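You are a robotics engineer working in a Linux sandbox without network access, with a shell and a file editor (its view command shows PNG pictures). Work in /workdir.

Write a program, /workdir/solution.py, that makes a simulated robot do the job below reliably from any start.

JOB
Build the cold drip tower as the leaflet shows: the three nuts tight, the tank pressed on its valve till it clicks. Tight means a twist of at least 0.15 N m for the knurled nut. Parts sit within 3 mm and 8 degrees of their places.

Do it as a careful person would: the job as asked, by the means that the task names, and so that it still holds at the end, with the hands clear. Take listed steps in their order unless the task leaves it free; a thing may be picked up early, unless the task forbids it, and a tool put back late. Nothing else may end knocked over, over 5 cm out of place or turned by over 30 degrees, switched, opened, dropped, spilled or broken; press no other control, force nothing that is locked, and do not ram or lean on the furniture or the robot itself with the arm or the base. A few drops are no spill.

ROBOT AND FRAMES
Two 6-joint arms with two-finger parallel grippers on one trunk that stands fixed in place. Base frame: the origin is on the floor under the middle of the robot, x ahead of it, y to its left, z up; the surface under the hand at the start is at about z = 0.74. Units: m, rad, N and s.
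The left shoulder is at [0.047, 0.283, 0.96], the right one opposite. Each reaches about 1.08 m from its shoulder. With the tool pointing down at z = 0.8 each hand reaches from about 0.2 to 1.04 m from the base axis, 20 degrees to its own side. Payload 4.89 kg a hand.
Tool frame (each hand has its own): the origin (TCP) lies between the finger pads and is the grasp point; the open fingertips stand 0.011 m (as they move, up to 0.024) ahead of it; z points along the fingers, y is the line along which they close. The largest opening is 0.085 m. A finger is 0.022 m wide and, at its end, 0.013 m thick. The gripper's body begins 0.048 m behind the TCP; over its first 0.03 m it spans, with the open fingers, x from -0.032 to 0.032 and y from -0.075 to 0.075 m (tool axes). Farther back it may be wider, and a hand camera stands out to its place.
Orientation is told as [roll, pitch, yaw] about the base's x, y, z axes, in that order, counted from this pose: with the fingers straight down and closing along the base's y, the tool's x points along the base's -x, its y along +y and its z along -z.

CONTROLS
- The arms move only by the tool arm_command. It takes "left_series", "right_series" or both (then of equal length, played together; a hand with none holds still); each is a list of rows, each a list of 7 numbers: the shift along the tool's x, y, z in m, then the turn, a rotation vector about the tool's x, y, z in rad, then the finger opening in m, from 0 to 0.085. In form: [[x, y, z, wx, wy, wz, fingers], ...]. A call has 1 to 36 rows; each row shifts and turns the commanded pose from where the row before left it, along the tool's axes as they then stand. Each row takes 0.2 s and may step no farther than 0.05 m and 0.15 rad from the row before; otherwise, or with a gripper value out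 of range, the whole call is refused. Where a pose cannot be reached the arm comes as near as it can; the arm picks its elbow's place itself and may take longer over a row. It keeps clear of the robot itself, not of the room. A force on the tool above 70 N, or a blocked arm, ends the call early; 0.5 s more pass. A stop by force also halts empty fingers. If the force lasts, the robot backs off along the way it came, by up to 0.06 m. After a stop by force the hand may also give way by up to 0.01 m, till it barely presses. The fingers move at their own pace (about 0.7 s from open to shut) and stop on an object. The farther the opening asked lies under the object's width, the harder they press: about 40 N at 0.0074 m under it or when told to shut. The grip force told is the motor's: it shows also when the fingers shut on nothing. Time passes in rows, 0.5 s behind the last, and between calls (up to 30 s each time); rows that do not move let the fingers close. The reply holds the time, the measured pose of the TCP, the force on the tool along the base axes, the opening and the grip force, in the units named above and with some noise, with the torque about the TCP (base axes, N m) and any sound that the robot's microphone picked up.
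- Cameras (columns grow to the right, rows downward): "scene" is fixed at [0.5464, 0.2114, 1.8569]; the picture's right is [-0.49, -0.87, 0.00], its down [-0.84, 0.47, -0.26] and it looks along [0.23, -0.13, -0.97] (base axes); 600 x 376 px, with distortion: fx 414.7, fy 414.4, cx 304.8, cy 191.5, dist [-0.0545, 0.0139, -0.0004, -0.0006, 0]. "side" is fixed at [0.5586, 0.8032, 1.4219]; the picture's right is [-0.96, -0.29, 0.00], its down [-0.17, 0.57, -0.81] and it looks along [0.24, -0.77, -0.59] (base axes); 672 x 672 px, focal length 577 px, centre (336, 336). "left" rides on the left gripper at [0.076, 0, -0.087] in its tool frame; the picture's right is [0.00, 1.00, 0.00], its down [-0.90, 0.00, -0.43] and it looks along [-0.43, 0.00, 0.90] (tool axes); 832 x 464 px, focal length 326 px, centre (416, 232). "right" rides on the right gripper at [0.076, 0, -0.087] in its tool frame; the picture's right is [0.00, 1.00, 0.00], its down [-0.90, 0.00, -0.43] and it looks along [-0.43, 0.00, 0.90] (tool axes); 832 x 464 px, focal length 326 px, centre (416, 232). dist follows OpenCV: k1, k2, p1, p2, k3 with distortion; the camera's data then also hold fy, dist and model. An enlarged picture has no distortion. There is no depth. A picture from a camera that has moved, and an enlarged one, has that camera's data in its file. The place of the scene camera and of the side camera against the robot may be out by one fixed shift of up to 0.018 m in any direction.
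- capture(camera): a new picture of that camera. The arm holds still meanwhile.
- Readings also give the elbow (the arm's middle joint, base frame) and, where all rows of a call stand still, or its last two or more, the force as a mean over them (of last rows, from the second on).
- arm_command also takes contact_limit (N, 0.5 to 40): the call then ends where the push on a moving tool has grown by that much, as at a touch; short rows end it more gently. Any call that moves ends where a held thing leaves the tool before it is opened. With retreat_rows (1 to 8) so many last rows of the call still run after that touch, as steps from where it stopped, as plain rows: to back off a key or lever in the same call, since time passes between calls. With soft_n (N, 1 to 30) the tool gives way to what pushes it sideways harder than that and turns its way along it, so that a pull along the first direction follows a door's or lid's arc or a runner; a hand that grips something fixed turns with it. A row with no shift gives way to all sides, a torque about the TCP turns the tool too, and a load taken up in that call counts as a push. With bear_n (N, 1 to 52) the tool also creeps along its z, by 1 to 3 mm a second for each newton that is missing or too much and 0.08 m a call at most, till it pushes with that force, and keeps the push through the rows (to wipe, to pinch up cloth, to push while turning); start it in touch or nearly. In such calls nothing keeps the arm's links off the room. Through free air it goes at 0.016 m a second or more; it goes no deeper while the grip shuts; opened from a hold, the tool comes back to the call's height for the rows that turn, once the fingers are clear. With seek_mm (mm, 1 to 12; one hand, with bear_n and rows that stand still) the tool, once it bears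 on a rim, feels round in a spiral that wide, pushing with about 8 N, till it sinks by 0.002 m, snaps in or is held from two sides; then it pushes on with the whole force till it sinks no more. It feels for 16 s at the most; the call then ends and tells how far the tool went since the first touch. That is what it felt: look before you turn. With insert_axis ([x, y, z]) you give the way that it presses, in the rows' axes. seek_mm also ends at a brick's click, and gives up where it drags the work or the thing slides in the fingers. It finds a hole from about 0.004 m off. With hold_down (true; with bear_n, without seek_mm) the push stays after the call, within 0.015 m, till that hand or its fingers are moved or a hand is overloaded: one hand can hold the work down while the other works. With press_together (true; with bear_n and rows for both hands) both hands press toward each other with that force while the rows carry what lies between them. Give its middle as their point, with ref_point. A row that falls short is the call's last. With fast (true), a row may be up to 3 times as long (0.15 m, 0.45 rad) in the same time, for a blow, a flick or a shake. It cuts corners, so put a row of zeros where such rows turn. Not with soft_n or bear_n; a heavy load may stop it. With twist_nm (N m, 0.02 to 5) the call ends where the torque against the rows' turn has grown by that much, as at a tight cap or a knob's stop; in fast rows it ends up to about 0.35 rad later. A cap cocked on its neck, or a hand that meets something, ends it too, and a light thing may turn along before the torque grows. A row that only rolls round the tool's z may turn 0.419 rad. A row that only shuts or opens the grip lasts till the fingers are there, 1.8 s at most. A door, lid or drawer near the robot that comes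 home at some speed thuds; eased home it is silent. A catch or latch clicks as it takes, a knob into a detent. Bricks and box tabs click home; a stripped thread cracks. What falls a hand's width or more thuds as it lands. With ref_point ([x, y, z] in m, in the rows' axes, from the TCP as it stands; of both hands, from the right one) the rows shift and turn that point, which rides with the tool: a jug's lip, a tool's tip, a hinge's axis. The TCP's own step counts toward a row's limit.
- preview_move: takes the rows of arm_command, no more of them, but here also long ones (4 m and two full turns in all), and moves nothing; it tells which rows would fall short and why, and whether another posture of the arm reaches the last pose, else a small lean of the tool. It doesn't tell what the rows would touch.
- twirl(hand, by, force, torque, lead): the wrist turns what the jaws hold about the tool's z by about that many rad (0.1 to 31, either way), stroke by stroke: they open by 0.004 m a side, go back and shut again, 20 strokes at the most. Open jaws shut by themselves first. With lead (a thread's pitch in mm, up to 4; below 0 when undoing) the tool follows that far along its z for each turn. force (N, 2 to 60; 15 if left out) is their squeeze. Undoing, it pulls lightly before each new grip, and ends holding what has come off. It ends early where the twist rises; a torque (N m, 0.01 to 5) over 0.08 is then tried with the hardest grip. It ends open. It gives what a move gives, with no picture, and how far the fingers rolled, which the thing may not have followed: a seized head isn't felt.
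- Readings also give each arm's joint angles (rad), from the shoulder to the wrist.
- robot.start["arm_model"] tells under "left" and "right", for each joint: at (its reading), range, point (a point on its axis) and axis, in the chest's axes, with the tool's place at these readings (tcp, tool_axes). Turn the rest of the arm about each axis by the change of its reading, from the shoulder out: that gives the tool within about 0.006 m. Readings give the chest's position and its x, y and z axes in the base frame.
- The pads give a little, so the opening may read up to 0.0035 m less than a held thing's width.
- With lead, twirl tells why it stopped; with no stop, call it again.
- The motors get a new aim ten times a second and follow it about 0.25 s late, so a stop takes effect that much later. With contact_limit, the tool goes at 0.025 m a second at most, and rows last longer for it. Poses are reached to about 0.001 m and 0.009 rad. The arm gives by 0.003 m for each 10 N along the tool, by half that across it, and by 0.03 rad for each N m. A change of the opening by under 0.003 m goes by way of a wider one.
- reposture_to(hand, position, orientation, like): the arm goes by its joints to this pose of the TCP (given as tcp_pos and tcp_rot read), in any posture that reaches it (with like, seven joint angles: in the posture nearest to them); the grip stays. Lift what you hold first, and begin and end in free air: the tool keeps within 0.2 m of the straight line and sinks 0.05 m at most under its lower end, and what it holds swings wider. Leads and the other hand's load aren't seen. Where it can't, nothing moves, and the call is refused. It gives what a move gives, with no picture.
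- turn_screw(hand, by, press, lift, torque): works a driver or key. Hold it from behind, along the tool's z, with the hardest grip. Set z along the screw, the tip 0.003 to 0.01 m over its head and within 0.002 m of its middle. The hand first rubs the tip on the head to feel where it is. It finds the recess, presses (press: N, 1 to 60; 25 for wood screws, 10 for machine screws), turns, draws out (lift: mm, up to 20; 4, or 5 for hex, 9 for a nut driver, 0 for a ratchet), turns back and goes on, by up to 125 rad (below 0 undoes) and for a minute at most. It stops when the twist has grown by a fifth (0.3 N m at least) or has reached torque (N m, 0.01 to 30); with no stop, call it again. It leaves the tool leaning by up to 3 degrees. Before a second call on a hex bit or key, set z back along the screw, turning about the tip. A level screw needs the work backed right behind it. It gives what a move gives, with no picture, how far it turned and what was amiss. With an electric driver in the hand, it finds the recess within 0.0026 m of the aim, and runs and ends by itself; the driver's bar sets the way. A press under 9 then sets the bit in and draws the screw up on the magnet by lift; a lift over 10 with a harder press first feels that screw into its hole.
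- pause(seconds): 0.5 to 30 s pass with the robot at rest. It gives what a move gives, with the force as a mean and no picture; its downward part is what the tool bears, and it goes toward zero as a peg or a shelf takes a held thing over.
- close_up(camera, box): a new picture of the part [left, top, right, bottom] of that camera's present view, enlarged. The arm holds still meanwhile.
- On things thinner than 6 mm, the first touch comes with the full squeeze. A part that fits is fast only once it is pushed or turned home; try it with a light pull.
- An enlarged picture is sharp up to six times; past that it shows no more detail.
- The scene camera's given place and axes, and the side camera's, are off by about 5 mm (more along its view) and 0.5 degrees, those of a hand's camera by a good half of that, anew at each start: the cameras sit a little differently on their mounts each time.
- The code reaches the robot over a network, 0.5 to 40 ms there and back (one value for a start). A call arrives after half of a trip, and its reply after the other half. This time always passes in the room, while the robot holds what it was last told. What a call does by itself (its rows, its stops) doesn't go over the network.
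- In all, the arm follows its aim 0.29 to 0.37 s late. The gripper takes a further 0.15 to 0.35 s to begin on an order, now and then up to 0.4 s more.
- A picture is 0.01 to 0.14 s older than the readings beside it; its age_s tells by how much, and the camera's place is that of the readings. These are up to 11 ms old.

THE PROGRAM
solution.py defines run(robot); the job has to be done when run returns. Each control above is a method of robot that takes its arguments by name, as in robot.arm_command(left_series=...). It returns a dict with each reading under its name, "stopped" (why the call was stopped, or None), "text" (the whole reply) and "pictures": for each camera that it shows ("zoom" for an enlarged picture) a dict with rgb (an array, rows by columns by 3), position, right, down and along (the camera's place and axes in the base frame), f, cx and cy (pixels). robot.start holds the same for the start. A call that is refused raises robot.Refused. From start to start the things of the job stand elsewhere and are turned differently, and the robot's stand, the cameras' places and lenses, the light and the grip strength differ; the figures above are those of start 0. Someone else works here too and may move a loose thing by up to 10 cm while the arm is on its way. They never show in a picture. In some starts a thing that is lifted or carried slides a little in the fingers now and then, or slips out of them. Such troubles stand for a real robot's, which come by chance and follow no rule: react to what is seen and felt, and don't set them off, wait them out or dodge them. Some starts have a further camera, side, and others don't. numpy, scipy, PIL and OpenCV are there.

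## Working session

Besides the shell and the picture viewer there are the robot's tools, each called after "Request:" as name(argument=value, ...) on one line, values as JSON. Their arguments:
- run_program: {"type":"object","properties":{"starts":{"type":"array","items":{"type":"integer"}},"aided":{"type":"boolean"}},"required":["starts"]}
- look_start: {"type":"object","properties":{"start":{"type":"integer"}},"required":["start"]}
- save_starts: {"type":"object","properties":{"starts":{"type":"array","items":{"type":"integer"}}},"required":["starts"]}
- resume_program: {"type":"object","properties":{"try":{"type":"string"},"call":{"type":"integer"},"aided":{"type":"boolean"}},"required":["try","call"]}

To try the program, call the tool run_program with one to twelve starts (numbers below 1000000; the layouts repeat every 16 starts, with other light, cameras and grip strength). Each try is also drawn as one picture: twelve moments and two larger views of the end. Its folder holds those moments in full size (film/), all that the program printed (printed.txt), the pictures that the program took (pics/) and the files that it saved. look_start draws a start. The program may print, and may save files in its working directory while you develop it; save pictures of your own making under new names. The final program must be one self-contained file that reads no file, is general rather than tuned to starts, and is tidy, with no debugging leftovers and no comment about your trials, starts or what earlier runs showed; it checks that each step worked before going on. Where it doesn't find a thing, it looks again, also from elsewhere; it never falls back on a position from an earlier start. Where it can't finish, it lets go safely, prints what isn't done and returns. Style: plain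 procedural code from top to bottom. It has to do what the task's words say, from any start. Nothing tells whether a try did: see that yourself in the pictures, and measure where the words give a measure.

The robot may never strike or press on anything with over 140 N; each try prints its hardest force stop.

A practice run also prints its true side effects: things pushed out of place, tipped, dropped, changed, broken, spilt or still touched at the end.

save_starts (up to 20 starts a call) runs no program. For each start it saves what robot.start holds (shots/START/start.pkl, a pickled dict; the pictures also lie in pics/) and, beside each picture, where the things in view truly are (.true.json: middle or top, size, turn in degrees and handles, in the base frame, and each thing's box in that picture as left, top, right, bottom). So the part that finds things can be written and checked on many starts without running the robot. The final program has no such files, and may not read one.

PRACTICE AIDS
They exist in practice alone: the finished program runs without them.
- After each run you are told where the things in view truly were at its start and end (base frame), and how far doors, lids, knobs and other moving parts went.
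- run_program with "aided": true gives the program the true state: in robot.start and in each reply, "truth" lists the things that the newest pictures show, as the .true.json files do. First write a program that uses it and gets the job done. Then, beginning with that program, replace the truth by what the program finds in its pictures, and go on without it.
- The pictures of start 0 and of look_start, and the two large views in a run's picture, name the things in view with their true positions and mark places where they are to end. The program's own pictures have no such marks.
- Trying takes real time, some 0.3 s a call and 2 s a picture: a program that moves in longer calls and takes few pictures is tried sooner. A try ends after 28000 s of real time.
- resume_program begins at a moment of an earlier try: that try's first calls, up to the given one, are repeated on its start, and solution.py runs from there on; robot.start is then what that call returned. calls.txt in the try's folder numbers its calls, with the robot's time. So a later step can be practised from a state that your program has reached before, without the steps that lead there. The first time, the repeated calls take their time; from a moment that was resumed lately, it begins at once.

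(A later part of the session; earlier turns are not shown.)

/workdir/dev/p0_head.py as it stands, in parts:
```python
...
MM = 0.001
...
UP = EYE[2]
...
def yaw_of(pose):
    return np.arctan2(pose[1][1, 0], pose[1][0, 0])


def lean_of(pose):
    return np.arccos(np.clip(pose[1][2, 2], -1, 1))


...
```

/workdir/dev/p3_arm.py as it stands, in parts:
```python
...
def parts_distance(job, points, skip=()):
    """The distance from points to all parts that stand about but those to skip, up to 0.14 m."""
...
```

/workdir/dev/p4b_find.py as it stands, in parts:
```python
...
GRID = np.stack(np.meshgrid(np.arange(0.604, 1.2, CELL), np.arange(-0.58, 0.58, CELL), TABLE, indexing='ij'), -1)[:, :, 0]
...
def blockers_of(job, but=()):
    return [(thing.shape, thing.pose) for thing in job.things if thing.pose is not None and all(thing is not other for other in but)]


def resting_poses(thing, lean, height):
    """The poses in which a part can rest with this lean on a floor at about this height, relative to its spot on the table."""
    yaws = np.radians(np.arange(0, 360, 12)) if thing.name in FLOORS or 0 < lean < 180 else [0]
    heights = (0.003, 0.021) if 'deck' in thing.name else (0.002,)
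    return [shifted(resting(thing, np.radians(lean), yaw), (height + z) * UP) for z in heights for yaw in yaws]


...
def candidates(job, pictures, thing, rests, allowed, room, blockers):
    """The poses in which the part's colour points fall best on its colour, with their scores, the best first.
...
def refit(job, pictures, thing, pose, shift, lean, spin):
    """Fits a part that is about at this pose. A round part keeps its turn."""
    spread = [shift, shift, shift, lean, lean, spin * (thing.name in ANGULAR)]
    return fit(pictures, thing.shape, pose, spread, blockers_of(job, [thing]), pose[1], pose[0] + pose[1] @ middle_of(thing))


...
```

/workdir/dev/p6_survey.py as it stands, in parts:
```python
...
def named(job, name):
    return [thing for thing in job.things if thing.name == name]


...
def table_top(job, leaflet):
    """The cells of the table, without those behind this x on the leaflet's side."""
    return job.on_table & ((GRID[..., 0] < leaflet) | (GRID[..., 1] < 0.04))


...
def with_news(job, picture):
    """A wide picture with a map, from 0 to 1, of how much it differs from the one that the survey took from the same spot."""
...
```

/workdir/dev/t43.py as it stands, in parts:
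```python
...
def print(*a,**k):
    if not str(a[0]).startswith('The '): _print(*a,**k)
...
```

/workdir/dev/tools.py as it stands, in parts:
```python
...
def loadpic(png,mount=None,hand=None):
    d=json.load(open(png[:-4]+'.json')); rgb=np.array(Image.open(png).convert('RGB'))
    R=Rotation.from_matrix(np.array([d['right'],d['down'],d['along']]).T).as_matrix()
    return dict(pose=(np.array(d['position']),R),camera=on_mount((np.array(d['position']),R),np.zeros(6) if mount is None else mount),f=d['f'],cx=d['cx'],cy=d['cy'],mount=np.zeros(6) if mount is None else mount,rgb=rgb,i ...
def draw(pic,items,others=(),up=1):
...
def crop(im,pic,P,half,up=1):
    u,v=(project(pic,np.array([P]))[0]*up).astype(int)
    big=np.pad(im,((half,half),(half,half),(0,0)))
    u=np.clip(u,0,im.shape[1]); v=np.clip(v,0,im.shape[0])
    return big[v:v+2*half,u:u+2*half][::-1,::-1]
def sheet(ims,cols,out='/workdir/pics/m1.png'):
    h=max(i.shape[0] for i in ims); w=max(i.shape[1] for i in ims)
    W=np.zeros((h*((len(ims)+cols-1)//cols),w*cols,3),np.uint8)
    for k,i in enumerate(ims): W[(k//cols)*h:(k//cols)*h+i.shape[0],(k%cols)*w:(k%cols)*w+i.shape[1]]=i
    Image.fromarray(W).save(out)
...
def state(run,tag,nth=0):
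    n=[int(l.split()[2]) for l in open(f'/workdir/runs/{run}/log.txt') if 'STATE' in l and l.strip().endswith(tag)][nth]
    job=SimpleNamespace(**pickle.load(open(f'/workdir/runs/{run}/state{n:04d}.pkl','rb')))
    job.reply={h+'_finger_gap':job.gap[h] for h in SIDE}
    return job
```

```bash
cd /workdir/dev; cat dbg.py x1.py x3.py lg.sh t44.py t47.py tools.py ed.py
```

```text
import pickle, time, os, traceback
JOB = [None]
START = int(os.getcwd().split('start')[-1]) if 'start' in os.getcwd() else 0
NAMES={'tower base':'base','coffee carafe':'carafe','filter cup':'cup','filter sieve':'sieve','shower plate':'plate','drip valve':'valve','tank lid':'lid','knurled nut':'nut'}
def log(*a):
    with open('log.txt','a') as f: print('%4.0f'%(JOB[0].reply.get('time_s',0) if JOB[0] else 0),*a,file=f)
def mm(v,n=1): return '['+' '.join('%.*f'%(n,x*1000) for x in np.ravel(v))+']'
def ps(p): return '-' if p is None else '%s y%.1f l%.1f'%(mm(p[0]),np.degrees(yaw_of(p)),np.degrees(lean_of(p)))
def extra(r):
    return [l[:150] for l in r['text'].split('\n') if l and not l.startswith(('left_','right_','chest','time_s','left joints','right joints'))]
def brief(job,h,tag=''):
    st=job.reply
    log('   ',tag,h[0],mm(st[h+'_tcp_pos']),'F',st[h+'_wrist_force'],'T',st[h+'_wrist_torque'],'gap',st[h+'_finger_gap'],st[h+'_finger_force'],extra(st))
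def truth(job,thing):
    ts=[t for t in TRUTH if NAMES.get(t['name'],t['name'])==thing.name]
    if not ts or thing.pose is None: return ''
    t=min(ts,key=lambda t:np.linalg.norm(np.array(t['centre'])-thing.pose[0]-0.03*UP)); yaw=np.radians(t['yaw'])
    p=np.array([t['centre'][0],t['centre'][1],t['foot_top_z'][0]])-turn(UP*yaw)@[0,{'base':15.5,'dark deck':17.1,'pale deck':17.1}.get(thing.name,0)*MM,0]
    return 'TRUE%s y%.0f l%.0f'%(mm(p-thing.pose[0]),t['yaw'],t['tilt']) if np.linalg.norm(p-thing.pose[0])<0.03 else ''
def wrapf(name,after,before=None):
    f=globals()[name]
    def g(*a,**k):
        m=before(*a,**k) if before else None
        r=f(*a,**k); after(r,m,*a,**k); return r
    globals()[name]=g
Q=[]
wrapf('refit',lambda r,m,job,pics,thing,*a:Q.append('%s%.0f'%(thing.name[0],r.quality*100)))
wrapf('fit_held',lambda r,m,job,pics,thing:Q.append('H%.0f'%(r.quality*100)))
def _find(r,m,job,pics,thing,*a,**k): del Q[m:]; Q.append('%s%.0f'%(thing.name[0],r.quality*100))
wrapf('find',_find,lambda *a,**k:len(Q))
def qs():
    s=' '.join(Q); Q.clear(); return s
def _take(r,m,job,hand,reply,resync=False):
    JOB[0]=job
    e=[l for l in extra(reply) if ('heard' in l or 'left the tool' in l or 'short by' in l or ('stopped' in l and 'contact' not in l and 'as was asked' not in l))]
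    if 'fingers rolled' in reply['text'] or ('as was asked' in reply['text'] and job.things[11].hand): brief(job,hand,'TW')
    elif e: log('    !',hand,e)
wrapf('take_reply',_take)
def _survey(r,m,job):
    log('SURVEY',qs(),'cpu %.0f'%time.process_time(),mm(job.mount['left']),mm(job.mount['right']))
    pickle.dump(dict(things=[(t.name,t.pose) for t in job.things],mount=job.mount,white=job.white,on_table=job.on_table,table_room=job.table_room,tray_room=job.tray_room,rims=job.rims),open('survey.pkl','wb'))
wrapf('survey',_survey)
wrapf('choose_site',lambda r,m,job,steps:log('SITE',ps(r[0]),[t.name for t in r[1]],'cpu %.0f'%time.process_time()))
wrapf('move',lambda r,m,job,thing,place:log('  =>',r,thing.name,ps(thing.pose),'seat',mm(thing.pose[0]-seat_of(place)[0])),lambda job,thing,place:log('== MOVE',thing.name,ps(thing.pose),'to',ps(seat_of(place))))
wrapf('hover_over',lambda r,m,job,thing,hand,o:log('  hover',r,qs(),'d',mm(thing.pose[0]-m[0]),'l%.1f'%np.degrees(lean_of(thing.pose)),truth(job,thing)),lambda job,thing,hand,o:thing.pose)
wrapf('pick_up',lambda r,m,job,thing,hand,o:log('  pick',r,hand,'tilt %.0f w%.0f'%(np.degrees(lean_of((0,-(m[1]@o.pose[1])))),o.width*1000),qs(),'gap',job.reply[hand+'_finger_gap'],job.reply[hand+'_finger_force']),lambda job,thing,hand,o:thing.pose)
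wrapf('travel',lambda r,m,job,hand,goal,**k:r or log('    ! travel failed',hand,mm(goal[0]),job.reply.get('stopped')))
wrapf('watch',lambda r,m,*a,**k:r or log('    ! watch failed'))
wrapf('look_again',lambda r,m,job,thing:log('  look_again',thing.name,qs(),ps(thing.pose)))
PICS=[]
TRUTH=[]
DIS=[]
def _pic(r,m,job,hand,reply):
    TRUTH[:]=reply.get('truth',[])
wrapf('picture_of',_pic)
wrapf('look',lambda r,m,*a,**k:PICS.append(r))
NREC=[0]
def _measure(r,m,job,thing,place,hands):
    NREC[0]+=1; tgt=target_for(thing,place)
    log('  meas%d'%NREC[0],r,qs(),'moved',mm(thing.pose[0]-m[0][0]),'seat moved',mm(tgt[0]-m[1][0]),'off',mm(thing.pose[0]-tgt[0]),'y%.1f l%.1f'%(np.degrees(wrap(yaw_of(thing.pose)-yaw_of(tgt))),np.degrees(lean_of(thing.pose))),truth(job,thing))
    pickle.dump(dict(pics=[dict(p,image=cv2.imencode('.jpg',p['image'].round().astype(np.uint8),[1,95])[1]) for p in PICS[-len(hands):]],index=[t is thing for t in job.things].index(True),before=m[2],things=[(t.name,t.pose,t.hand) for t in job.things]),open('rec%03d.pkl'%NREC[0],'wb')); PICS.clear()
wrapf('measure',_measure,lambda job,thing,place,hands:(thing.pose,seat_of(place),[t.pose for t in job.things]))
wrapf('lower',lambda r,m,job,thing,place:log('  lower',mm(thing.pose[0]-seat_of(place)[0]),'from',mm(m),'F',job.reply.get((thing.hand or 'left')+'_wrist_force'),'stop' if job.reply['stopped'] else 'free'),lambda job,thing,place:thing.pose[0]-seat_of(place)[0])
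_run=run
def run(robot):
    try: _run(robot)
    except Exception: log(traceback.format_exc()); print('EXCEPTION')
    log('END cpu %.0f'%time.process_time())
class Counter:
    def __init__(s,robot): s.r=robot; s.n=0; s.start=robot.start; s.Refused=robot.Refused; s.last=0
    def __getattr__(s,name):
        def f(**k):
            s.n+=1; r=getattr(s.r,name)(**k)
            if name not in ('capture','close_up'): s.last=s.n
            return r
        return f
_run2=run
def run(robot): _run2(Counter(robot))
def dump_state(job,tag):
    d={k:v for k,v in vars(job).items() if k not in ('robot','reply','first_round')}
    pickle.dump(d,open('state%04d.pkl'%job.robot.last,'wb')); log('  STATE',job.robot.last,tag)
wrapf('move',lambda r,m,*a:None,lambda job,thing,place:dump_state(job,thing.name))


def yaws(job):
    tr=job.robot.capture(camera='scene').get('truth',[])
    return ' '.join(sorted({'%s:%.0f'%(t['name'][0]+t['name'].split()[-1][0],t['yaw']) for t in tr if any(k in t['name'] for k in ('leg','nut'))}))
wrapf('tighten',lambda r,m,job,*a:log('  => tight'),lambda *a:log('== TIGHTEN'))
wrapf('press_home',lambda r,m,job,t,p:log('  clicked',job.clicked))


# stress test of the recovery: the fingers are opened on purpose in mid carry
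RNG=np.random.default_rng(START)
DROPS={n:[1] for n in [('sieve','nut'),('cup','pale deck'),('plate','tank'),('carafe','valve'),('dark deck','lid'),('nut','pale deck')][START%6]}
SEENP=[]
_follow=follow
ARMED=[None]
def follow(job,hand,poses,rest=0,**k):
    if ARMED[0] is not None and ARMED[0].hand==hand and len(poses)>5 and not k:
        thing=ARMED[0]; ARMED[0]=None
        n=max(2,int(len(poses)*RNG.uniform(0.1,0.7))); gap=job.gap[hand]
        _follow(job,hand,poses[:n]); log('  DROP',thing.name,ps(thing.pose))
        grip(job,hand,thing.width+0.012); grip(job,hand,gap); holds(job,thing)
        return 'dropped'
    return _follow(job,hand,poses,rest,**k)
def _arm(job,thing,place):
    if place.supports and not any(t is thing for t in SEENP):
        SEENP.append(thing); l=DROPS.get(thing.name,[])
        if l and l.pop(0): ARMED[0]=thing
wrapf('bring_over',lambda r,m,*a:ARMED.__setitem__(0,None),_arm)
#!/bin/bash
# lg.sh run [from-pattern] [lines]
f=/workdir/runs/$1/log.txt
sed 's/ True / /; s/\[-0\.0/[0.0/g; s/ -0\.0/ 0.0/g; s/stopped in row [0-9]* ([a-z]* hand): //; s/; the commanded pose[^"]*//; s/the force on the tool changed by as much as was asked/contact/' $f | grep -A${3:-400} -m1 "${2:-SURVEY}" | cut -c1-${4:-200}
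# replay of searches with and without the change map
from tools import *
run,tag,nth,first=sys.argv[1],sys.argv[2],int(sys.argv[3]),int(sys.argv[4])
job=state(run,tag,nth)
allf=[f for f in sorted(glob.glob(f'/workdir/runs/{run}/pics/*.png'),key=lambda f:int(os.path.basename(f).split('_')[0])) if 'zoom' not in f and not os.path.basename(f).startswith('000')]
ld=lambda f:loadpic(f,job.mount['left' if 'left' in f else 'right'])
job.first_round=[ld(f) for f in allf[:8]]; pics=[ld(f) for f in allf if int(os.path.basename(f).split('_')[0])>=first][:8]
pics=[with_news(job,p) for p in pics]
thing=[t for t in named(job,tag) if not t.built][0]; thing.pose=None
allowed=table_top(job,1.11); room=parts_distance(job,GRID+0.011*UP,[thing])
if len(sys.argv)>5: allowed&=cells_near(np.array([float(sys.argv[5]),float(sys.argv[6]),0]),0.05)
for lean in (0,)+LYING[tag]:
    for score,pose in candidates(job,pics,thing,resting_poses(thing,lean,0),allowed,room,blockers_of(job,[thing]))[:5]:
        found=refit(job,pics,thing,pose,*((4*MM,0.15,0.07) if 0<lean<180 else (3*MM,0.02,0.07)))
        print(lean,'%.2f'%score,pose[0].round(3),'q %.2f'%found.quality,found.pose[0].round(3),found.pose[1][:,2].round(2))
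# replay of the survey on recorded wide pictures, compared with the survey that the run made
from tools import *
import tools
for r_ in sorted(sum([glob.glob('/workdir/runs/%s*'%n) for n in sys.argv[1:]],[])):
    V=pickle.load(open(r_+'/survey.pkl','rb'))
    allf=[f for f in sorted(glob.glob(r_+'/pics/*.png'),key=lambda f:int(os.path.basename(f).split('_')[0])) if 'zoom' not in f and not os.path.basename(f).startswith('000')][:8]
    names=[n for n,_ in V['things']]
    job=SimpleNamespace(mount=V['mount'],white=V['white'],on_table=V['on_table'],things=[SimpleNamespace(name=n,shape=SHAPES[n],pose=None,hand=None,built=False) for n in names])
    pics=[loadpic(f,job.mount['left' if 'left' in f else 'right']) for f in allf]
    for _ in range(2):
        q=[]
        for t in job.things:
            f=find(job,pics,t,table_top(job,1.015)); t.pose=f.pose if f.quality>SURE else None; q.append(f.quality)
    bad=[(t.name,round(a,2),t.pose and t.pose[0].round(3)) for t,a in zip(job.things,q) if a<PLAIN or min(np.linalg.norm(p[0]-t.pose[0]) for n,p in V['things'] if n==t.name)>0.004]
    print(os.path.basename(r_),'min q %.2f'%min(q),bad,flush=True)
import sys,json,glob,pickle,os
from PIL import Image
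for f in sorted(glob.glob('/workdir/dev/p[0-8]*_*.py')): exec(open(f).read())
def loadpic(png,mount=None,hand=None):
    d=json.load(open(png[:-4]+'.json')); rgb=np.array(Image.open(png).convert('RGB'))
    R=Rotation.from_matrix(np.array([d['right'],d['down'],d['along']]).T).as_matrix()
    return dict(pose=(np.array(d['position']),R),camera=on_mount((np.array(d['position']),R),np.zeros(6) if mount is None else mount),f=d['f'],cx=d['cx'],cy=d['cy'],mount=np.zeros(6) if mount is None else mount,rgb=rgb,image=cv2.GaussianBlur(rgb.astype(np.float32),(0,0),0.7),hands=[(hand_shape(OPEN),chain((np.array(d['position']),R),inverse(CAMERA)))],hand=hand or ('left' if 'left' in png else 'right'))
def draw(pic,items,others=(),up=1):
    im=(255*(pic['rgb']/255.)**0.7).astype(np.uint8)
    im=cv2.resize(im,None,fx=up,fy=up,interpolation=cv2.INTER_CUBIC)
    for k,(shape,pose) in enumerate(items):
        pts=visible_edges(pic,shape,pose,list(others)+[it for j,it in enumerate(items) if j!=k])[0]
        if len(pts)==0: continue
        for u,v in (project(pic,placed(pose,pts))+0.5)*up-0.5:
            cv2.circle(im,(int(u*16),int(v*16)),14,[(0,255,255),(255,0,255),(0,255,0)][k%3],-1,cv2.LINE_AA,4)
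    return im
def crop(im,pic,P,half,up=1):
    u,v=(project(pic,np.array([P]))[0]*up).astype(int)
    big=np.pad(im,((half,half),(half,half),(0,0)))
    u=np.clip(u,0,im.shape[1]); v=np.clip(v,0,im.shape[0])
    return big[v:v+2*half,u:u+2*half][::-1,::-1]
def sheet(ims,cols,out='/workdir/pics/m1.png'):
    h=max(i.shape[0] for i in ims); w=max(i.shape[1] for i in ims)
    W=np.zeros((h*((len(ims)+cols-1)//cols),w*cols,3),np.uint8)
    for k,i in enumerate(ims): W[(k//cols)*h:(k//cols)*h+i.shape[0],(k%cols)*w:(k%cols)*w+i.shape[1]]=i
    Image.fromarray(W).save(out)
NAMES={'tower base':'base','coffee carafe':'carafe','filter cup':'cup','filter sieve':'sieve','shower plate':'plate','drip valve':'valve','tank lid':'lid','knurled nut':'nut'}
def true_pose(t):
    n=NAMES.get(t['name'],t['name']); yaw=np.radians(t['yaw'])
    off={'base':15.5,'dark deck':17.1,'pale deck':17.1}.get(n,0)*MM
    p=np.array([t['centre'][0],t['centre'][1],t['foot_top_z'][0]])-turn(UP*yaw)@[0,off,0]
    return n,(p,turn(UP*yaw))
def truths(s):
    seen={}
    for f in sorted(glob.glob(f'/workdir/shots/{s%16}/pics/*.true.json')):
        for t in json.load(open(f))['things']: seen[(t['name'],tuple(t['centre']))]=t
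    return [true_pose(t) for t in seen.values()]
def refine_shape(name,groups,params,iters=4):
    """groups: list of (pics,pose); params: list of lists of (prism,field) that change together"""
    shape=[list(p) for p in SHAPES[name]]; poses=[g[1] for g in groups]
    for it in range(iters):
        A=[];b=[];w=[]; n=len(params); G=len(groups)
        for gi,(pics,_) in enumerate(groups):
            pose=poses[gi]
            for pic in pics:
                eye=pic['camera'][0]; le=placed(inverse(pose),eye)
                pts,tan=model_edges(shape,le); own=np.concatenate([[k]*len(model_edges([p],le)[0]) for k,p in enumerate(shape)])
                seen=in_view(pic,placed(pose,pts),[(shape,pose)]+pic['hands'])
                if seen.sum()<5: continue
                pts,tan,own=pts[seen],tan[seen],own[seen]
                width=[0.9,0.6,0.35,0.25,0.25,0.25][it]*MM
                P,N,S=edge_profiles(pic,(pts,tan),pose,3*width); off,wt=edge_offsets(S,3*width,width)
                J=np.zeros((len(P),n+4*G)); Nl=N@pose[1]
                for k,grp in enumerate(params):
                    for (pi,fld) in grp:
                        m=own==pi; pr=shape[pi]
                        if fld=='r':
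                            flat=np.abs(tan[:,2])<0.5
                            out=np.where(flat[:,None],np.cross(tan,UP),unit((pts-[pr[1],pr[2],0])*[1,1,0]))
                            J[m,k]+=(out*Nl).sum(1)[m]
                        elif fld in('z0','z1'):
                            z=pr[6 if fld=='z0' else 7]; J[m&(np.abs(pts[:,2]-z)<1e-6),k]+=Nl[m&(np.abs(pts[:,2]-z)<1e-6),2]
                        elif fld=='x': J[m,k]+=Nl[m,0]*np.sign(pr[1])
                        elif fld=='y': J[m,k]+=Nl[m,1]
                J[:,n+4*gi:n+4*gi+3]=N; J[:,n+4*gi+3]=np.cross(P-pose[0],N)[:,2]
                A.append(J); b.append(off); w.append(wt)
        A=np.vstack(A); b=np.concatenate(b); w=np.concatenate(w)
        reg=np.diag([0.3]*n+[0.01,0.01,0.3,1e-5]*G)
        d=np.linalg.solve((A.T*w)@A+reg,(A.T*w)@b)
        for k,grp in enumerate(params):
            for pi,fld in grp:
                pr=shape[pi]
                if fld=='r': pr[3]+=d[k];pr[4]+=d[k];pr[5]=max(pr[5]+d[k],0.0002) if pr[5]>0.001 else pr[5]
                elif fld=='x': pr[1]+=d[k]*np.sign(pr[1])
                else: pr[{'y':2,'z0':6,'z1':7}[fld]]+=d[k]
        for gi in range(G):
            e=d[n+4*gi:n+4*gi+4]; poses[gi]=(poses[gi][0]+e[:3],turn(UP*e[3])@poses[gi][1])
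    print(name,'pose',np.round(poses[0][0],4))
    for p in shape: print('   ',p[0],np.round(np.array(p[1:])*1000,2))
    return shape,poses

def loadrec(run,k):
    r=pickle.load(open(f'/workdir/runs/{run}/rec{k:02d}.pkl','rb'))
    for p in r['pics']: p['rgb']=p['image']; p['image']=p['image'].astype(np.float32)
    return r
def show(p): return (255*(p['rgb']/255.)**0.7).astype(np.uint8)[::-1,::-1]
def runpic(run,name):
    V=pickle.load(open(f'/workdir/runs/{run}/survey.pkl','rb')); f=f'/workdir/runs/{run}/pics/{name}.png'
    d=json.load(open(f[:-4]+'.json')); hand=('left' if 'left' in name else 'right') if 'zoom' not in name else None
    return V,f
def drawq(pic,found,up=1):
    im=cv2.resize((255*(np.clip(pic['image'],0,255)/255.)**0.7).astype(np.uint8),None,fx=up,fy=up,interpolation=cv2.INTER_CUBIC)
    for f in found:
        for p,own,planes,w in f.marks:
            if p['image'] is not pic['image']: continue
            P=placed(f.pose,own); e=np.abs((placed(inverse(p['camera']),P)*planes).sum(1)); fine=max(1.5*pixel_size(p,f.pose[0]),0.3*MM)
            for (u,v),good in zip((project(pic,P)+0.5)*up-0.5,(w>0.05)&(e<0.7*fine)): cv2.circle(im,(int(u*16),int(v*16)),20,(0,255,0) if good else (255,0,0),-1,cv2.LINE_AA,4)
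    return im[::-1,::-1]
def rec(run,k):
    r=pickle.load(open(f'/workdir/runs/{run}/rec{k:03d}.pkl','rb'))
    for p in r['pics']: p['rgb']=cv2.imdecode(p['image'],1); p['image']=p['rgb'].astype(np.float32)
    r['job']=SimpleNamespace(things=[SimpleNamespace(name=n,shape=SHAPES[n],pose=p,hand=h) for n,p,h in r['things']]); r['thing']=r['job'].things[r['index']]
    return r
def state(run,tag,nth=0):
    n=[int(l.split()[2]) for l in open(f'/workdir/runs/{run}/log.txt') if 'STATE' in l and l.strip().endswith(tag)][nth]
    job=SimpleNamespace(**pickle.load(open(f'/workdir/runs/{run}/state{n:04d}.pkl','rb')))
    job.reply={h+'_finger_gap':job.gap[h] for h in SIDE}
    return job
def sub(f,*pairs):
    s=open(f).read()
    for a,b in zip(pairs[::2],pairs[1::2]):
        assert a in s,(f,a); s=s.replace(a,b)
    open(f,'w').write(s)
```

```bash
cd /workdir; cp -r dev bak8 2>/dev/null; for r in 268 274 269 271; do echo "=== $r"; grep -n -A12 "DROP.*deck" runs/038_start$r/log.txt | cut -c1-220 | head -20; tail -3 runs/038_start$r/log.txt | cut -c1-200; done; echo; cat runs/038_start273/log.txt | cut -c1-300 | tail; cat runs/038_start273/printed.txt | tail -5
```

```text
=== 268
52: 345   DROP dark deck [811.2 184.5 907.9] y-86.6 l0.2
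53- 346     ! left ['heard: thud']
54- 347     ! travel failed left [759.9 114.4 915.3] None
55- 526 END cpu 158
 346     ! left ['heard: thud']
 347     ! travel failed left [759.9 114.4 915.3] None
 526 END cpu 158
=== 274
61: 335   DROP dark deck [819.1 157.8 919.0] y-86.0 l0.3
62- 338     ! travel failed left [773.4 115.7 914.9] None
63- 550 END cpu 159
 335   DROP dark deck [819.1 157.8 919.0] y-86.0 l0.3
 338     ! travel failed left [773.4 115.7 914.9] None
 550 END cpu 159
=== 269
144: 822   DROP pale deck [789.7 249.4 853.4] y-85.4 l2.9
145- 825     ! travel failed left [728.4 -56.7 1018.4] None
146-1035 END cpu 185
 822   DROP pale deck [789.7 249.4 853.4] y-85.4 l2.9
 825     ! travel failed left [728.4 -56.7 1018.4] None
1035 END cpu 185
=== 271
175: 939   DROP pale deck [853.2 217.2 1004.5] y-86.0 l3.7
176- 940     ! left ['heard: thud']
177- 941     ! travel failed left [767.7 118.6 1016.9] None
178-1127 END cpu 233
 940     ! left ['heard: thud']
 941     ! travel failed left [767.7 118.6 1016.9] None
1127 END cpu 233

 230 END cpu 162
Stopped: the carafe is nowhere to be seen. Not in place: base, dark deck, pale deck, dark leg, dark leg, dark leg, pale leg, pale leg, pale leg, cup, carafe, tank, lid, valve, nut, nut, nut, plate, sieve
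```

```bash
cd /workdir; ls runs/038_start268 | head -30; ls runs/038_start268/pics | wc -l; ls runs/038_start268/pics | sort -n | tail -70 | tr '\n' ' '; nproc; free -g
```

```text
calls.txt
film
film.png
log.txt
pics
printed.txt
rec001.pkl
rec002.pkl
rec003.pkl
rec004.pkl
rec005.pkl
rec006.pkl
rec007.pkl
rec008.pkl
rec009.pkl
rec010.pkl
rec011.pkl
rec012.pkl
rec013.pkl
rec014.pkl
solution.py
state0040.pkl
state0057.pkl
state0084.pkl
state0116.pkl
state0141.pkl
state0173.pkl
survey.pkl
164
189_zoom.json 189_zoom.png 190_zoom.json 190_zoom.png 194_zoom.json 194_zoom.png 195_zoom.json 195_zoom.png 204_zoom.json 204_zoom.png 205_zoom.json 205_zoom.png 208_zoom.json 208_zoom.png 221_left.json 221_left.png 224_left.json 224_left.png 226_left.json 226_left.png 228_left.json 228_left.png 231_right.json 231_right.png 233_right.json 233_right.png 235_right.json 235_right.png 238_right.json 238_right.png 241_zoom.json 241_zoom.png 243_zoom.json 243_zoom.png 246_zoom.json 246_zoom.png 248_zoom.json 248_zoom.png 250_left.json 250_left.png 253_left.json 253_left.png 255_left.json 255_left.png 257_left.json 257_left.png 260_right.json 260_right.png 262_right.json 262_right.png 264_right.json 264_right.png 266_right.json 266_right.png 270_left.json 270_left.png 272_left.json 272_left.png 274_left.json 274_left.png 276_left.json 276_left.png 279_right.json 279_right.png 281_right.json 281_right.png 283_right.json 283_right.png 286_right.json 286_right.png 2
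               total        used        free      shared  buff/cache   available
Mem:               3           0           3           0           0           3
Swap:              0           0           0
```

```bash
cd /workdir/dev; cat > t48.py <<'E'
from tools import *
ims=[]
for run,first,P in (('038_start268',221,(0.828,0.19,0.76)),('038_start274',None,(0.841,0.171,0.761)),('038_start269',None,(0.806,0.247,0.76)),('038_start271',None,(0.857,0.206,0.759))):
    allf=[f for f in sorted(glob.glob(f'/workdir/runs/{run}/pics/*.png'),key=lambda f:int(os.path.basename(f).split('_')[0])) if 'zoom' not in f and not os.path.basename(f).startswith('000')]
    print(run,[os.path.basename(f) for f in allf[8:17]])
    for f in allf[8:11]:
        p=loadpic(f); im=cv2.resize((255*(p['rgb']/255.)**0.7).astype(np.uint8),None,fx=2,fy=2,interpolation=cv2.INTER_CUBIC)
        ims.append(crop(im,p,P,200,2))
sheet(ims,3)
E
python3 t48.py
```

```text
038_start268 ['026_left.png', '029_left.png', '031_left.png', '034_left.png', '038_right.png', '040_right.png', '043_right.png', '045_right.png', '221_left.png']
038_start274 ['223_left.png', '225_left.png', '227_left.png', '230_left.png', '233_right.png', '235_right.png', '237_right.png', '239_right.png', '257_left.png']
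038_start269 ['064_left.png', '067_left.png', '069_left.png', '071_left.png', '075_right.png', '077_right.png', '080_right.png', '082_right.png', '528_left.png']
038_start271 ['261_left.png', '263_left.png', '265_left.png', '267_left.png', '271_right.png', '273_right.png', '275_right.png', '277_right.png', '336_left.png']
```

View /workdir/pics/m1.png

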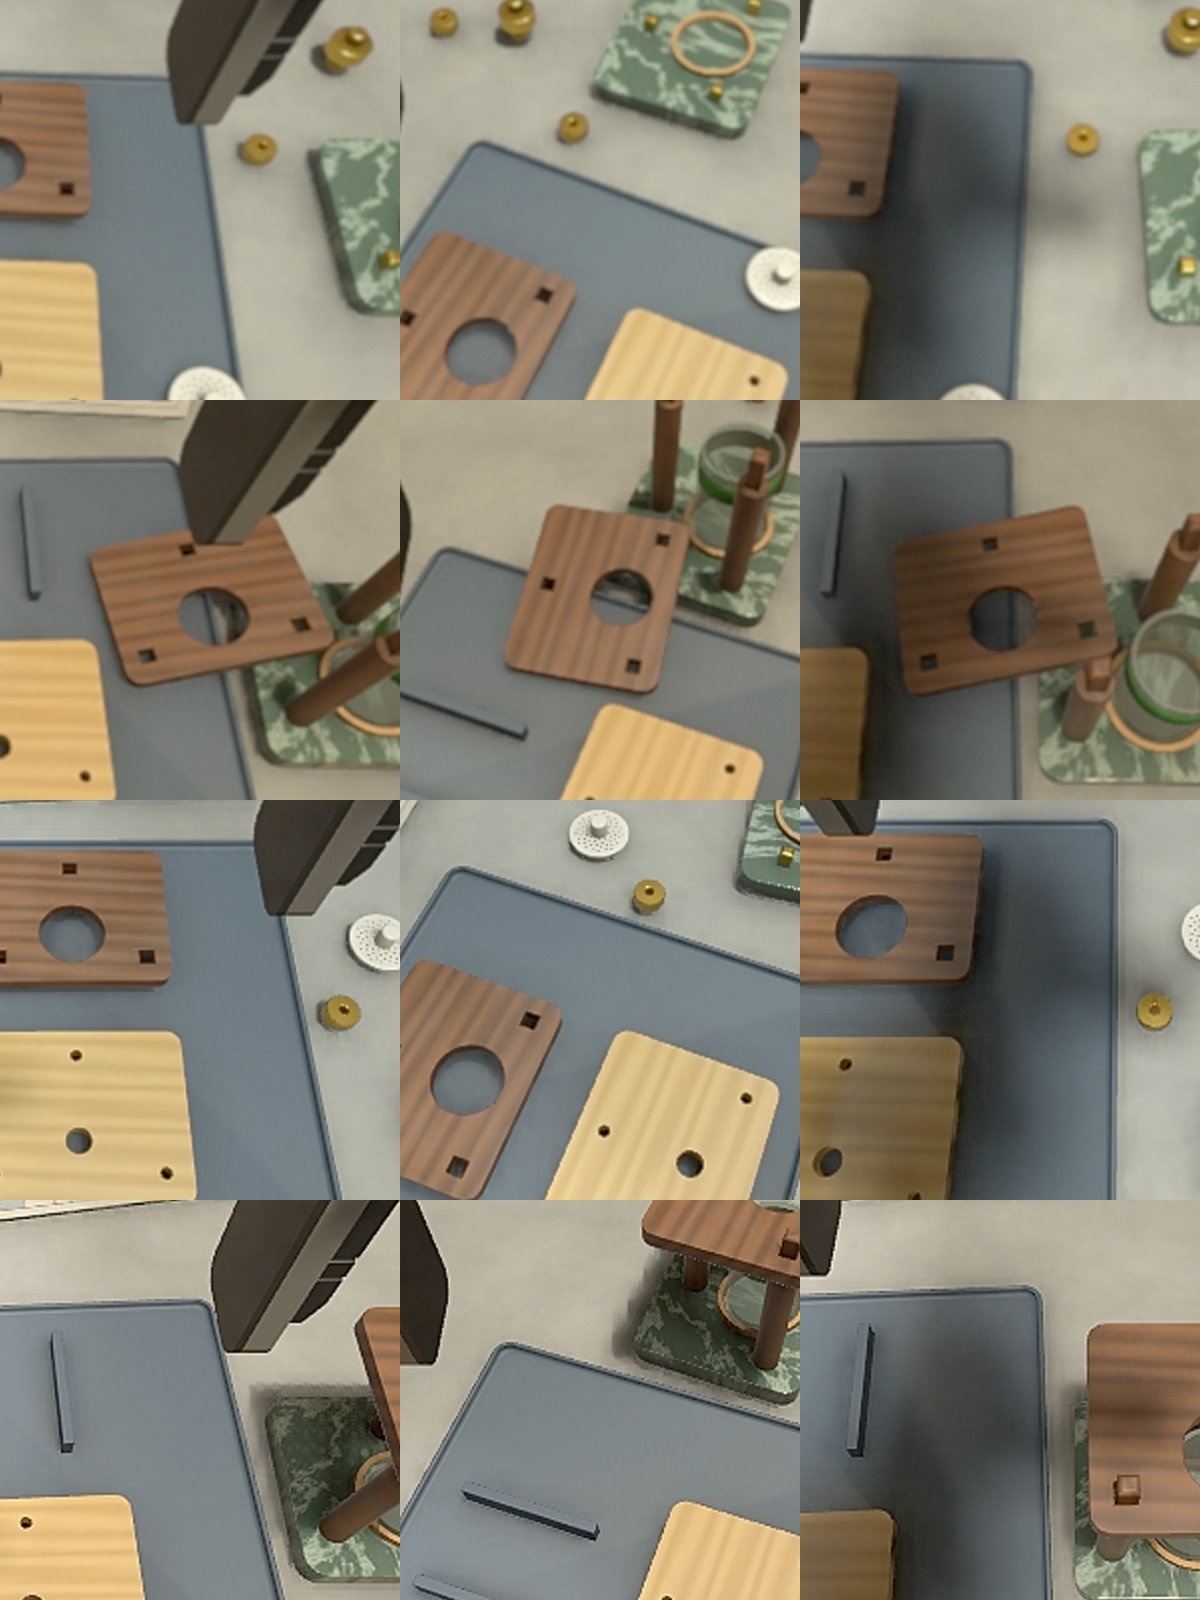

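```bash
cd /workdir/dev; cat > t49.py <<'E'
# replay of deck searches
from tools import *
import time
cases=(('038_start268','dark deck',221,(0.828,0.19,0.76)),('038_start274','dark deck',223,(0.841,0.171,0.761)),('038_start269','pale deck',528,(0.806,0.247,0.76)),('038_start271','pale deck',None,(0.857,0.206,0.759)))
def setup(run,tag,first):
    job=state(run,tag,-1)
    allf=[f for f in sorted(glob.glob(f'/workdir/runs/{run}/pics/*.png'),key=lambda f:int(os.path.basename(f).split('_')[0])) if 'zoom' not in f and not os.path.basename(f).startswith('000')]
    ld=lambda f:loadpic(f,job.mount['left' if 'left' in f else 'right'])
    job.first_round=[ld(f) for f in allf[:8]]; pics=[ld(f) for f in allf[-24:-16]]
    thing=[t for t in named(job,tag) if not t.built][0]; thing.pose=None
    return job,thing,pics
if __name__=='__main__':
  ims=[]
  for run,tag,first,P in cases:
    job,thing,pics=setup(run,tag,first)
    pics=[with_news(job,p) for p in pics]
    allowed=table_top(job,1.11); room=parts_distance(job,GRID+0.011*UP,[thing])
    print(run)
    best=None
    for score,pose in candidates(job,pics,thing,resting_poses(thing,0,0),allowed,room,blockers_of(job,[thing]))[:4]:
        out=[]
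        for sp in ((3*MM,0.02,0.07),(5*MM,0.1,0.07)):
            t=time.time(); found=refit(job,pics,thing,pose,*sp); out.append('q %.2f %s l%.1f y%.0f (%.1fs)'%(found.quality,found.pose[0].round(3),np.degrees(lean_of(found.pose)),np.degrees(yaw_of(found.pose)),time.time()-t))
            if best is None or found.quality>best.quality: best=found
        print('  %.2f'%score,pose[0].round(3),'y%.0f'%np.degrees(yaw_of(pose)),*out)
    for p in pics[:3]:
        ims.append(crop(draw(p,[(thing.shape,best.pose)],up=2),p,P,200,2))
  sheet(ims,3)
E
python3 t49.py
```

```text
038_start268
  0.54 [0.82  0.217 0.743] y180 q 0.45 [0.818 0.219 0.745] l1.3 y-177 (0.3s) q 0.45 [0.818 0.219 0.746] l2.5 y-178 (0.3s)
  0.53 [0.82  0.179 0.743] y0 q 0.42 [0.818 0.186 0.743] l1.2 y0 (0.3s) q 0.42 [0.818 0.186 0.743] l2.5 y0 (0.3s)
  0.48 [0.815 0.202 0.743] y-84 q 0.49 [0.814 0.198 0.746] l1.3 y-87 (0.2s) q 0.90 [0.812 0.189 0.754] l7.3 y-88 (0.3s)
  0.46 [0.849 0.222 0.743] y96 q 0.36 [0.848 0.214 0.745] l0.9 y94 (0.3s) q 0.36 [0.848 0.218 0.743] l1.9 y93 (0.3s)
038_start274
  0.42 [0.823 0.206 0.743] y-84 q 0.48 [0.821 0.206 0.745] l1.3 y-80 (0.2s) q 0.53 [0.819 0.212 0.745] l5.2 y-80 (0.3s)
  0.40 [0.861 0.21  0.743] y96 q 0.40 [0.856 0.211 0.743] l1.5 y100 (0.2s) q 0.43 [0.855 0.212 0.744] l5.5 y100 (0.3s)
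  0.37 [0.824 0.217 0.743] y168 q 0.41 [0.826 0.217 0.744] l1.1 y165 (0.3s) q 0.40 [0.826 0.217 0.745] l4.4 y165 (0.3s)
  0.37 [0.816 0.183 0.743] y-12 q 0.37 [0.82  0.18  0.742] l0.6 y-12 (0.2s) q 0.38 [0.811 0.182 0.744] l2.1 y-11 (0.3s)
038_start269
  0.70 [0.787 0.246 0.761] y-84 q 0.85 [0.788 0.246 0.758] l4.8 y-84 (0.2s) q 0.96 [0.789 0.246 0.756] l7.8 y-84 (0.2s)
  0.69 [0.821 0.25  0.761] y96 q 0.68 [0.822 0.249 0.76 ] l4.5 y96 (0.2s) q 0.74 [0.822 0.25  0.757] l7.9 y96 (0.2s)
  0.56 [0.796 0.219 0.743] y0 q 0.40 [0.798 0.217 0.748] l2.4 y5 (0.1s) q 0.40 [0.798 0.217 0.749] l4.0 y5 (0.2s)
  0.55 [0.796 0.253 0.743] y-168 q 0.40 [0.794 0.25  0.748] l1.9 y-174 (0.1s) q 0.41 [0.794 0.251 0.748] l4.8 y-174 (0.2s)
038_start271
  0.51 [0.848 0.229 0.743] y-168 q 0.47 [0.845 0.234 0.746] l0.1 y-174 (0.2s) q 0.49 [0.846 0.235 0.748] l1.8 y-175 (0.2s)
  0.51 [0.847 0.214 0.743] y-96 q 0.76 [0.842 0.206 0.749] l2.1 y-86 (0.2s) q 0.97 [0.84  0.205 0.755] l7.0 y-87 (0.2s)
  0.51 [0.848 0.199 0.743] y0 q 0.51 [0.847 0.202 0.745] l1.6 y4 (0.2s) q 0.50 [0.847 0.202 0.744] l2.4 y4 (0.2s)
  0.48 [0.873 0.21  0.743] y84 q 0.64 [0.877 0.208 0.748] l1.1 y94 (0.2s) q 0.68 [0.876 0.208 0.75 ] l3.1 y94 (0.2s)
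```

View /workdir/pics/m1.png

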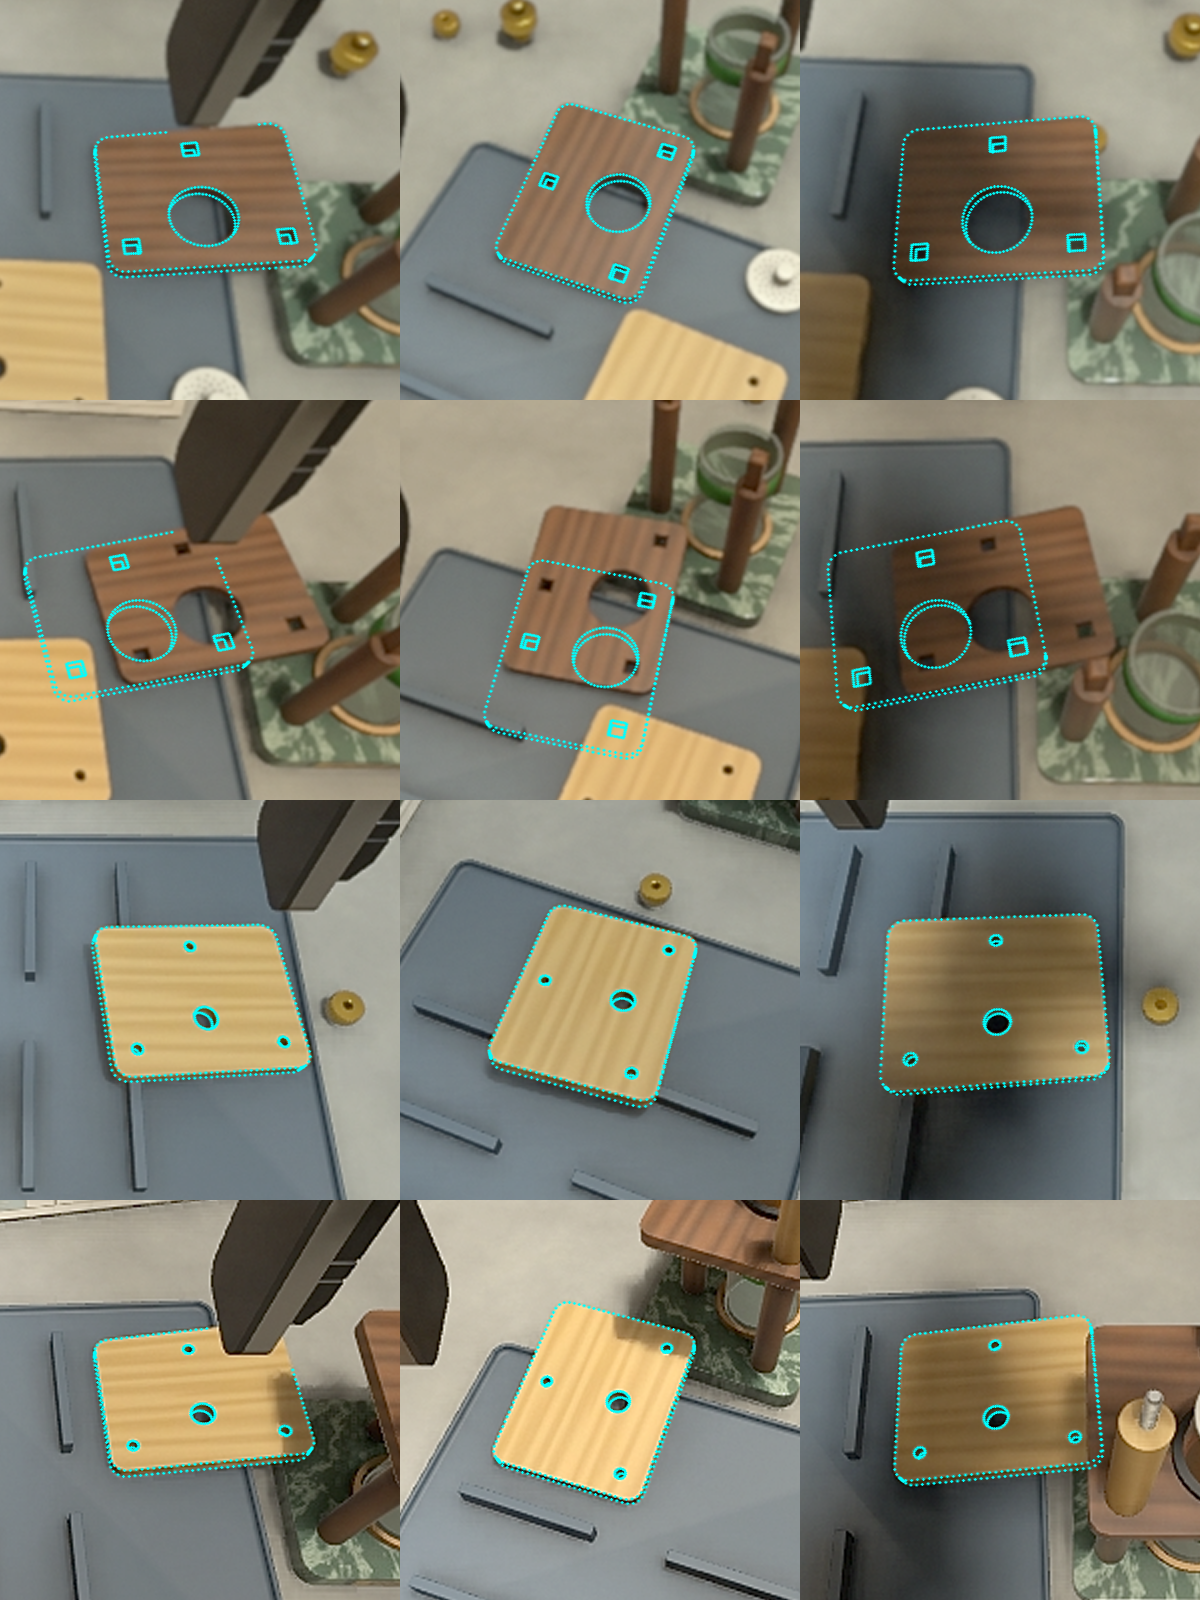

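```bash
cd /workdir/dev; cat t40.py; python3 t40.py 02 03 2>&1 | tail -80 | cut -c1-200
```

```text
import glob,re,sys,os,collections
runs=sorted(sum([glob.glob('/workdir/runs/%s*'%n) for n in sys.argv[1:]],[]))
picks=collections.Counter(); drops=collections.Counter()
for d in runs:
    if not os.path.exists(d+'/log.txt'): continue
    L=open(d+'/log.txt').read().split('\n'); part=None; pick=None; out=[]
    for i,l in enumerate(L):
        m=re.search(r'== MOVE ([a-z ]+) \[([-\d.]+) ([-\d.]+) ([-\d.]+)',l)
        if m: part=m[1]; at=(float(m[2]),float(m[3]))
        m=re.search(r'^ *(\d+) +pick (True|False) (\w+) tilt (\d+) w(\d+).*gap ([\d.]+) ([\d.]+)',l)
        if m: pick=m; picks[part]+=1
        if 'left the tool' in l and "! travel" not in l:
            t=int(l.split()[0]); drops[part]+=1
            nxt=L[i+1]
            inlift='pick False' in nxt
            la=next((x for x in L[i+1:i+6] if 'look_again' in x or 'hover' in x or 'END' in x or 'meas' in x),'')
            p=re.search(r'\[([-\d.]+) ([-\d.]+) ([-\d.]+)\] y([-\d.]+) l([-\d.]+)',la) if 'look_again' in la else None
            pk=re.search(r'pick (True|False) (\w+) tilt (\d+) w(\d+).*gap ([\d.]+) ([\d.]+)',nxt) if inlift else None
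            out.append('%s(%.0f,%.0f) %s %s t%s F%s -> %s'%(part,*at,'LIFT' if inlift else '+%ds'%(t-int(pick[1])),'thud' if 'thud' in l else '',pk[3] if pk else pick[4],'' if pk else pick[7][:2],'(%.0f,%.0f,%.0f) l%.0f'%(float(p[1]),float(p[2]),float(p[3]),float(p[5])) if p else la.split()[1] if la else '?'))
    ok='lid is in place' in open(d+'/printed.txt').read()
    if out or not ok: print(os.path.basename(d)[:3],os.path.basename(d)[9:],'OK ' if ok else 'BAD','; '.join(out))
print(len(runs),{k:(drops[k],picks[k]) for k in picks})
020 19 BAD 
020 23 BAD 
020 25 BAD 
020 27 BAD 
021 21 BAD 
021 22 BAD 
021 23 BAD 
021 27 BAD 
022 22 BAD 
Traceback (most recent call last):
  File "/workdir/dev/t40.py", line 19, in <module>
    out.append('%s(%.0f,%.0f) %s %s t%s F%s -> %s'%(part,*at,'LIFT' if inlift else '+%ds'%(t-int(pick[1])),'thud' if 'thud' in l else '',pk[3] if pk else pick[4],'' if pk else pick[7][:2],'(%.0f,%.0f,
                                                                                                 ~~~~^^^
TypeError: 'NoneType' object is not subscriptable
```

```bash
cd /workdir; dev/lg.sh 038_start275 "MOVE dark deck" 12 220; tail -30 runs/038_start275/calls.txt | cut -c1-250
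```

```text
 365 == MOVE dark deck [858.6 330.5 761.6] y-90.1 l0.2 to [771.5 68.7 859.9] y-89.5 l0.0
 372   hover d95 d96 d [-1.1 -0.3 0.0] l0.2 TRUE[0.4 -0.2 -0.6] y-90 l0
 383   pick left tilt 0 w48  gap 0.0462 30.0
 388     ! travel failed left [771.2 113.6 914.0] None
 388   => False dark deck [764.7 68.1 892.6] y-89.8 l0.2 seat [-6.7 -0.6 32.8]
 388   STATE 216 dark deck
 388 == MOVE dark deck [764.7 68.1 892.6] y-89.8 l0.2 to [892.0 -472.0 740.0] y-89.8 l0.0
 388   => False dark deck [764.7 68.1 892.6] y-89.8 l0.2 seat [-127.3 540.1 152.6]
 396 END cpu 85
191 348.4 s arm_command
192 349.9 s arm_command
193 350.9 s arm_command
194 351.9 s arm_command
195 351.9 s close_up
196 352.1 s close_up
197 353.4 s arm_command
198 354.4 s arm_command
199 355.4 s arm_command
200 356.4 s arm_command
201 361.1 s arm_command
202 362.7 s arm_command
203 364.7 s arm_command
204 364.8 s close_up
205 364.8 s close_up
206 368.1 s arm_command
207 371.7 s arm_command
208 371.7 s close_up
209 372.9 s arm_command
210 375.4 s arm_command
211 376.4 s arm_command
212 377.4 s arm_command
213 378.8 s arm_command
214 380.8 s arm_command
215 383.4 s arm_command
216 388.5 s arm_command
217 389.9 s arm_command
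218 391.1 s arm_command
219 393.1 s arm_command
220 396.4 s arm_command
```

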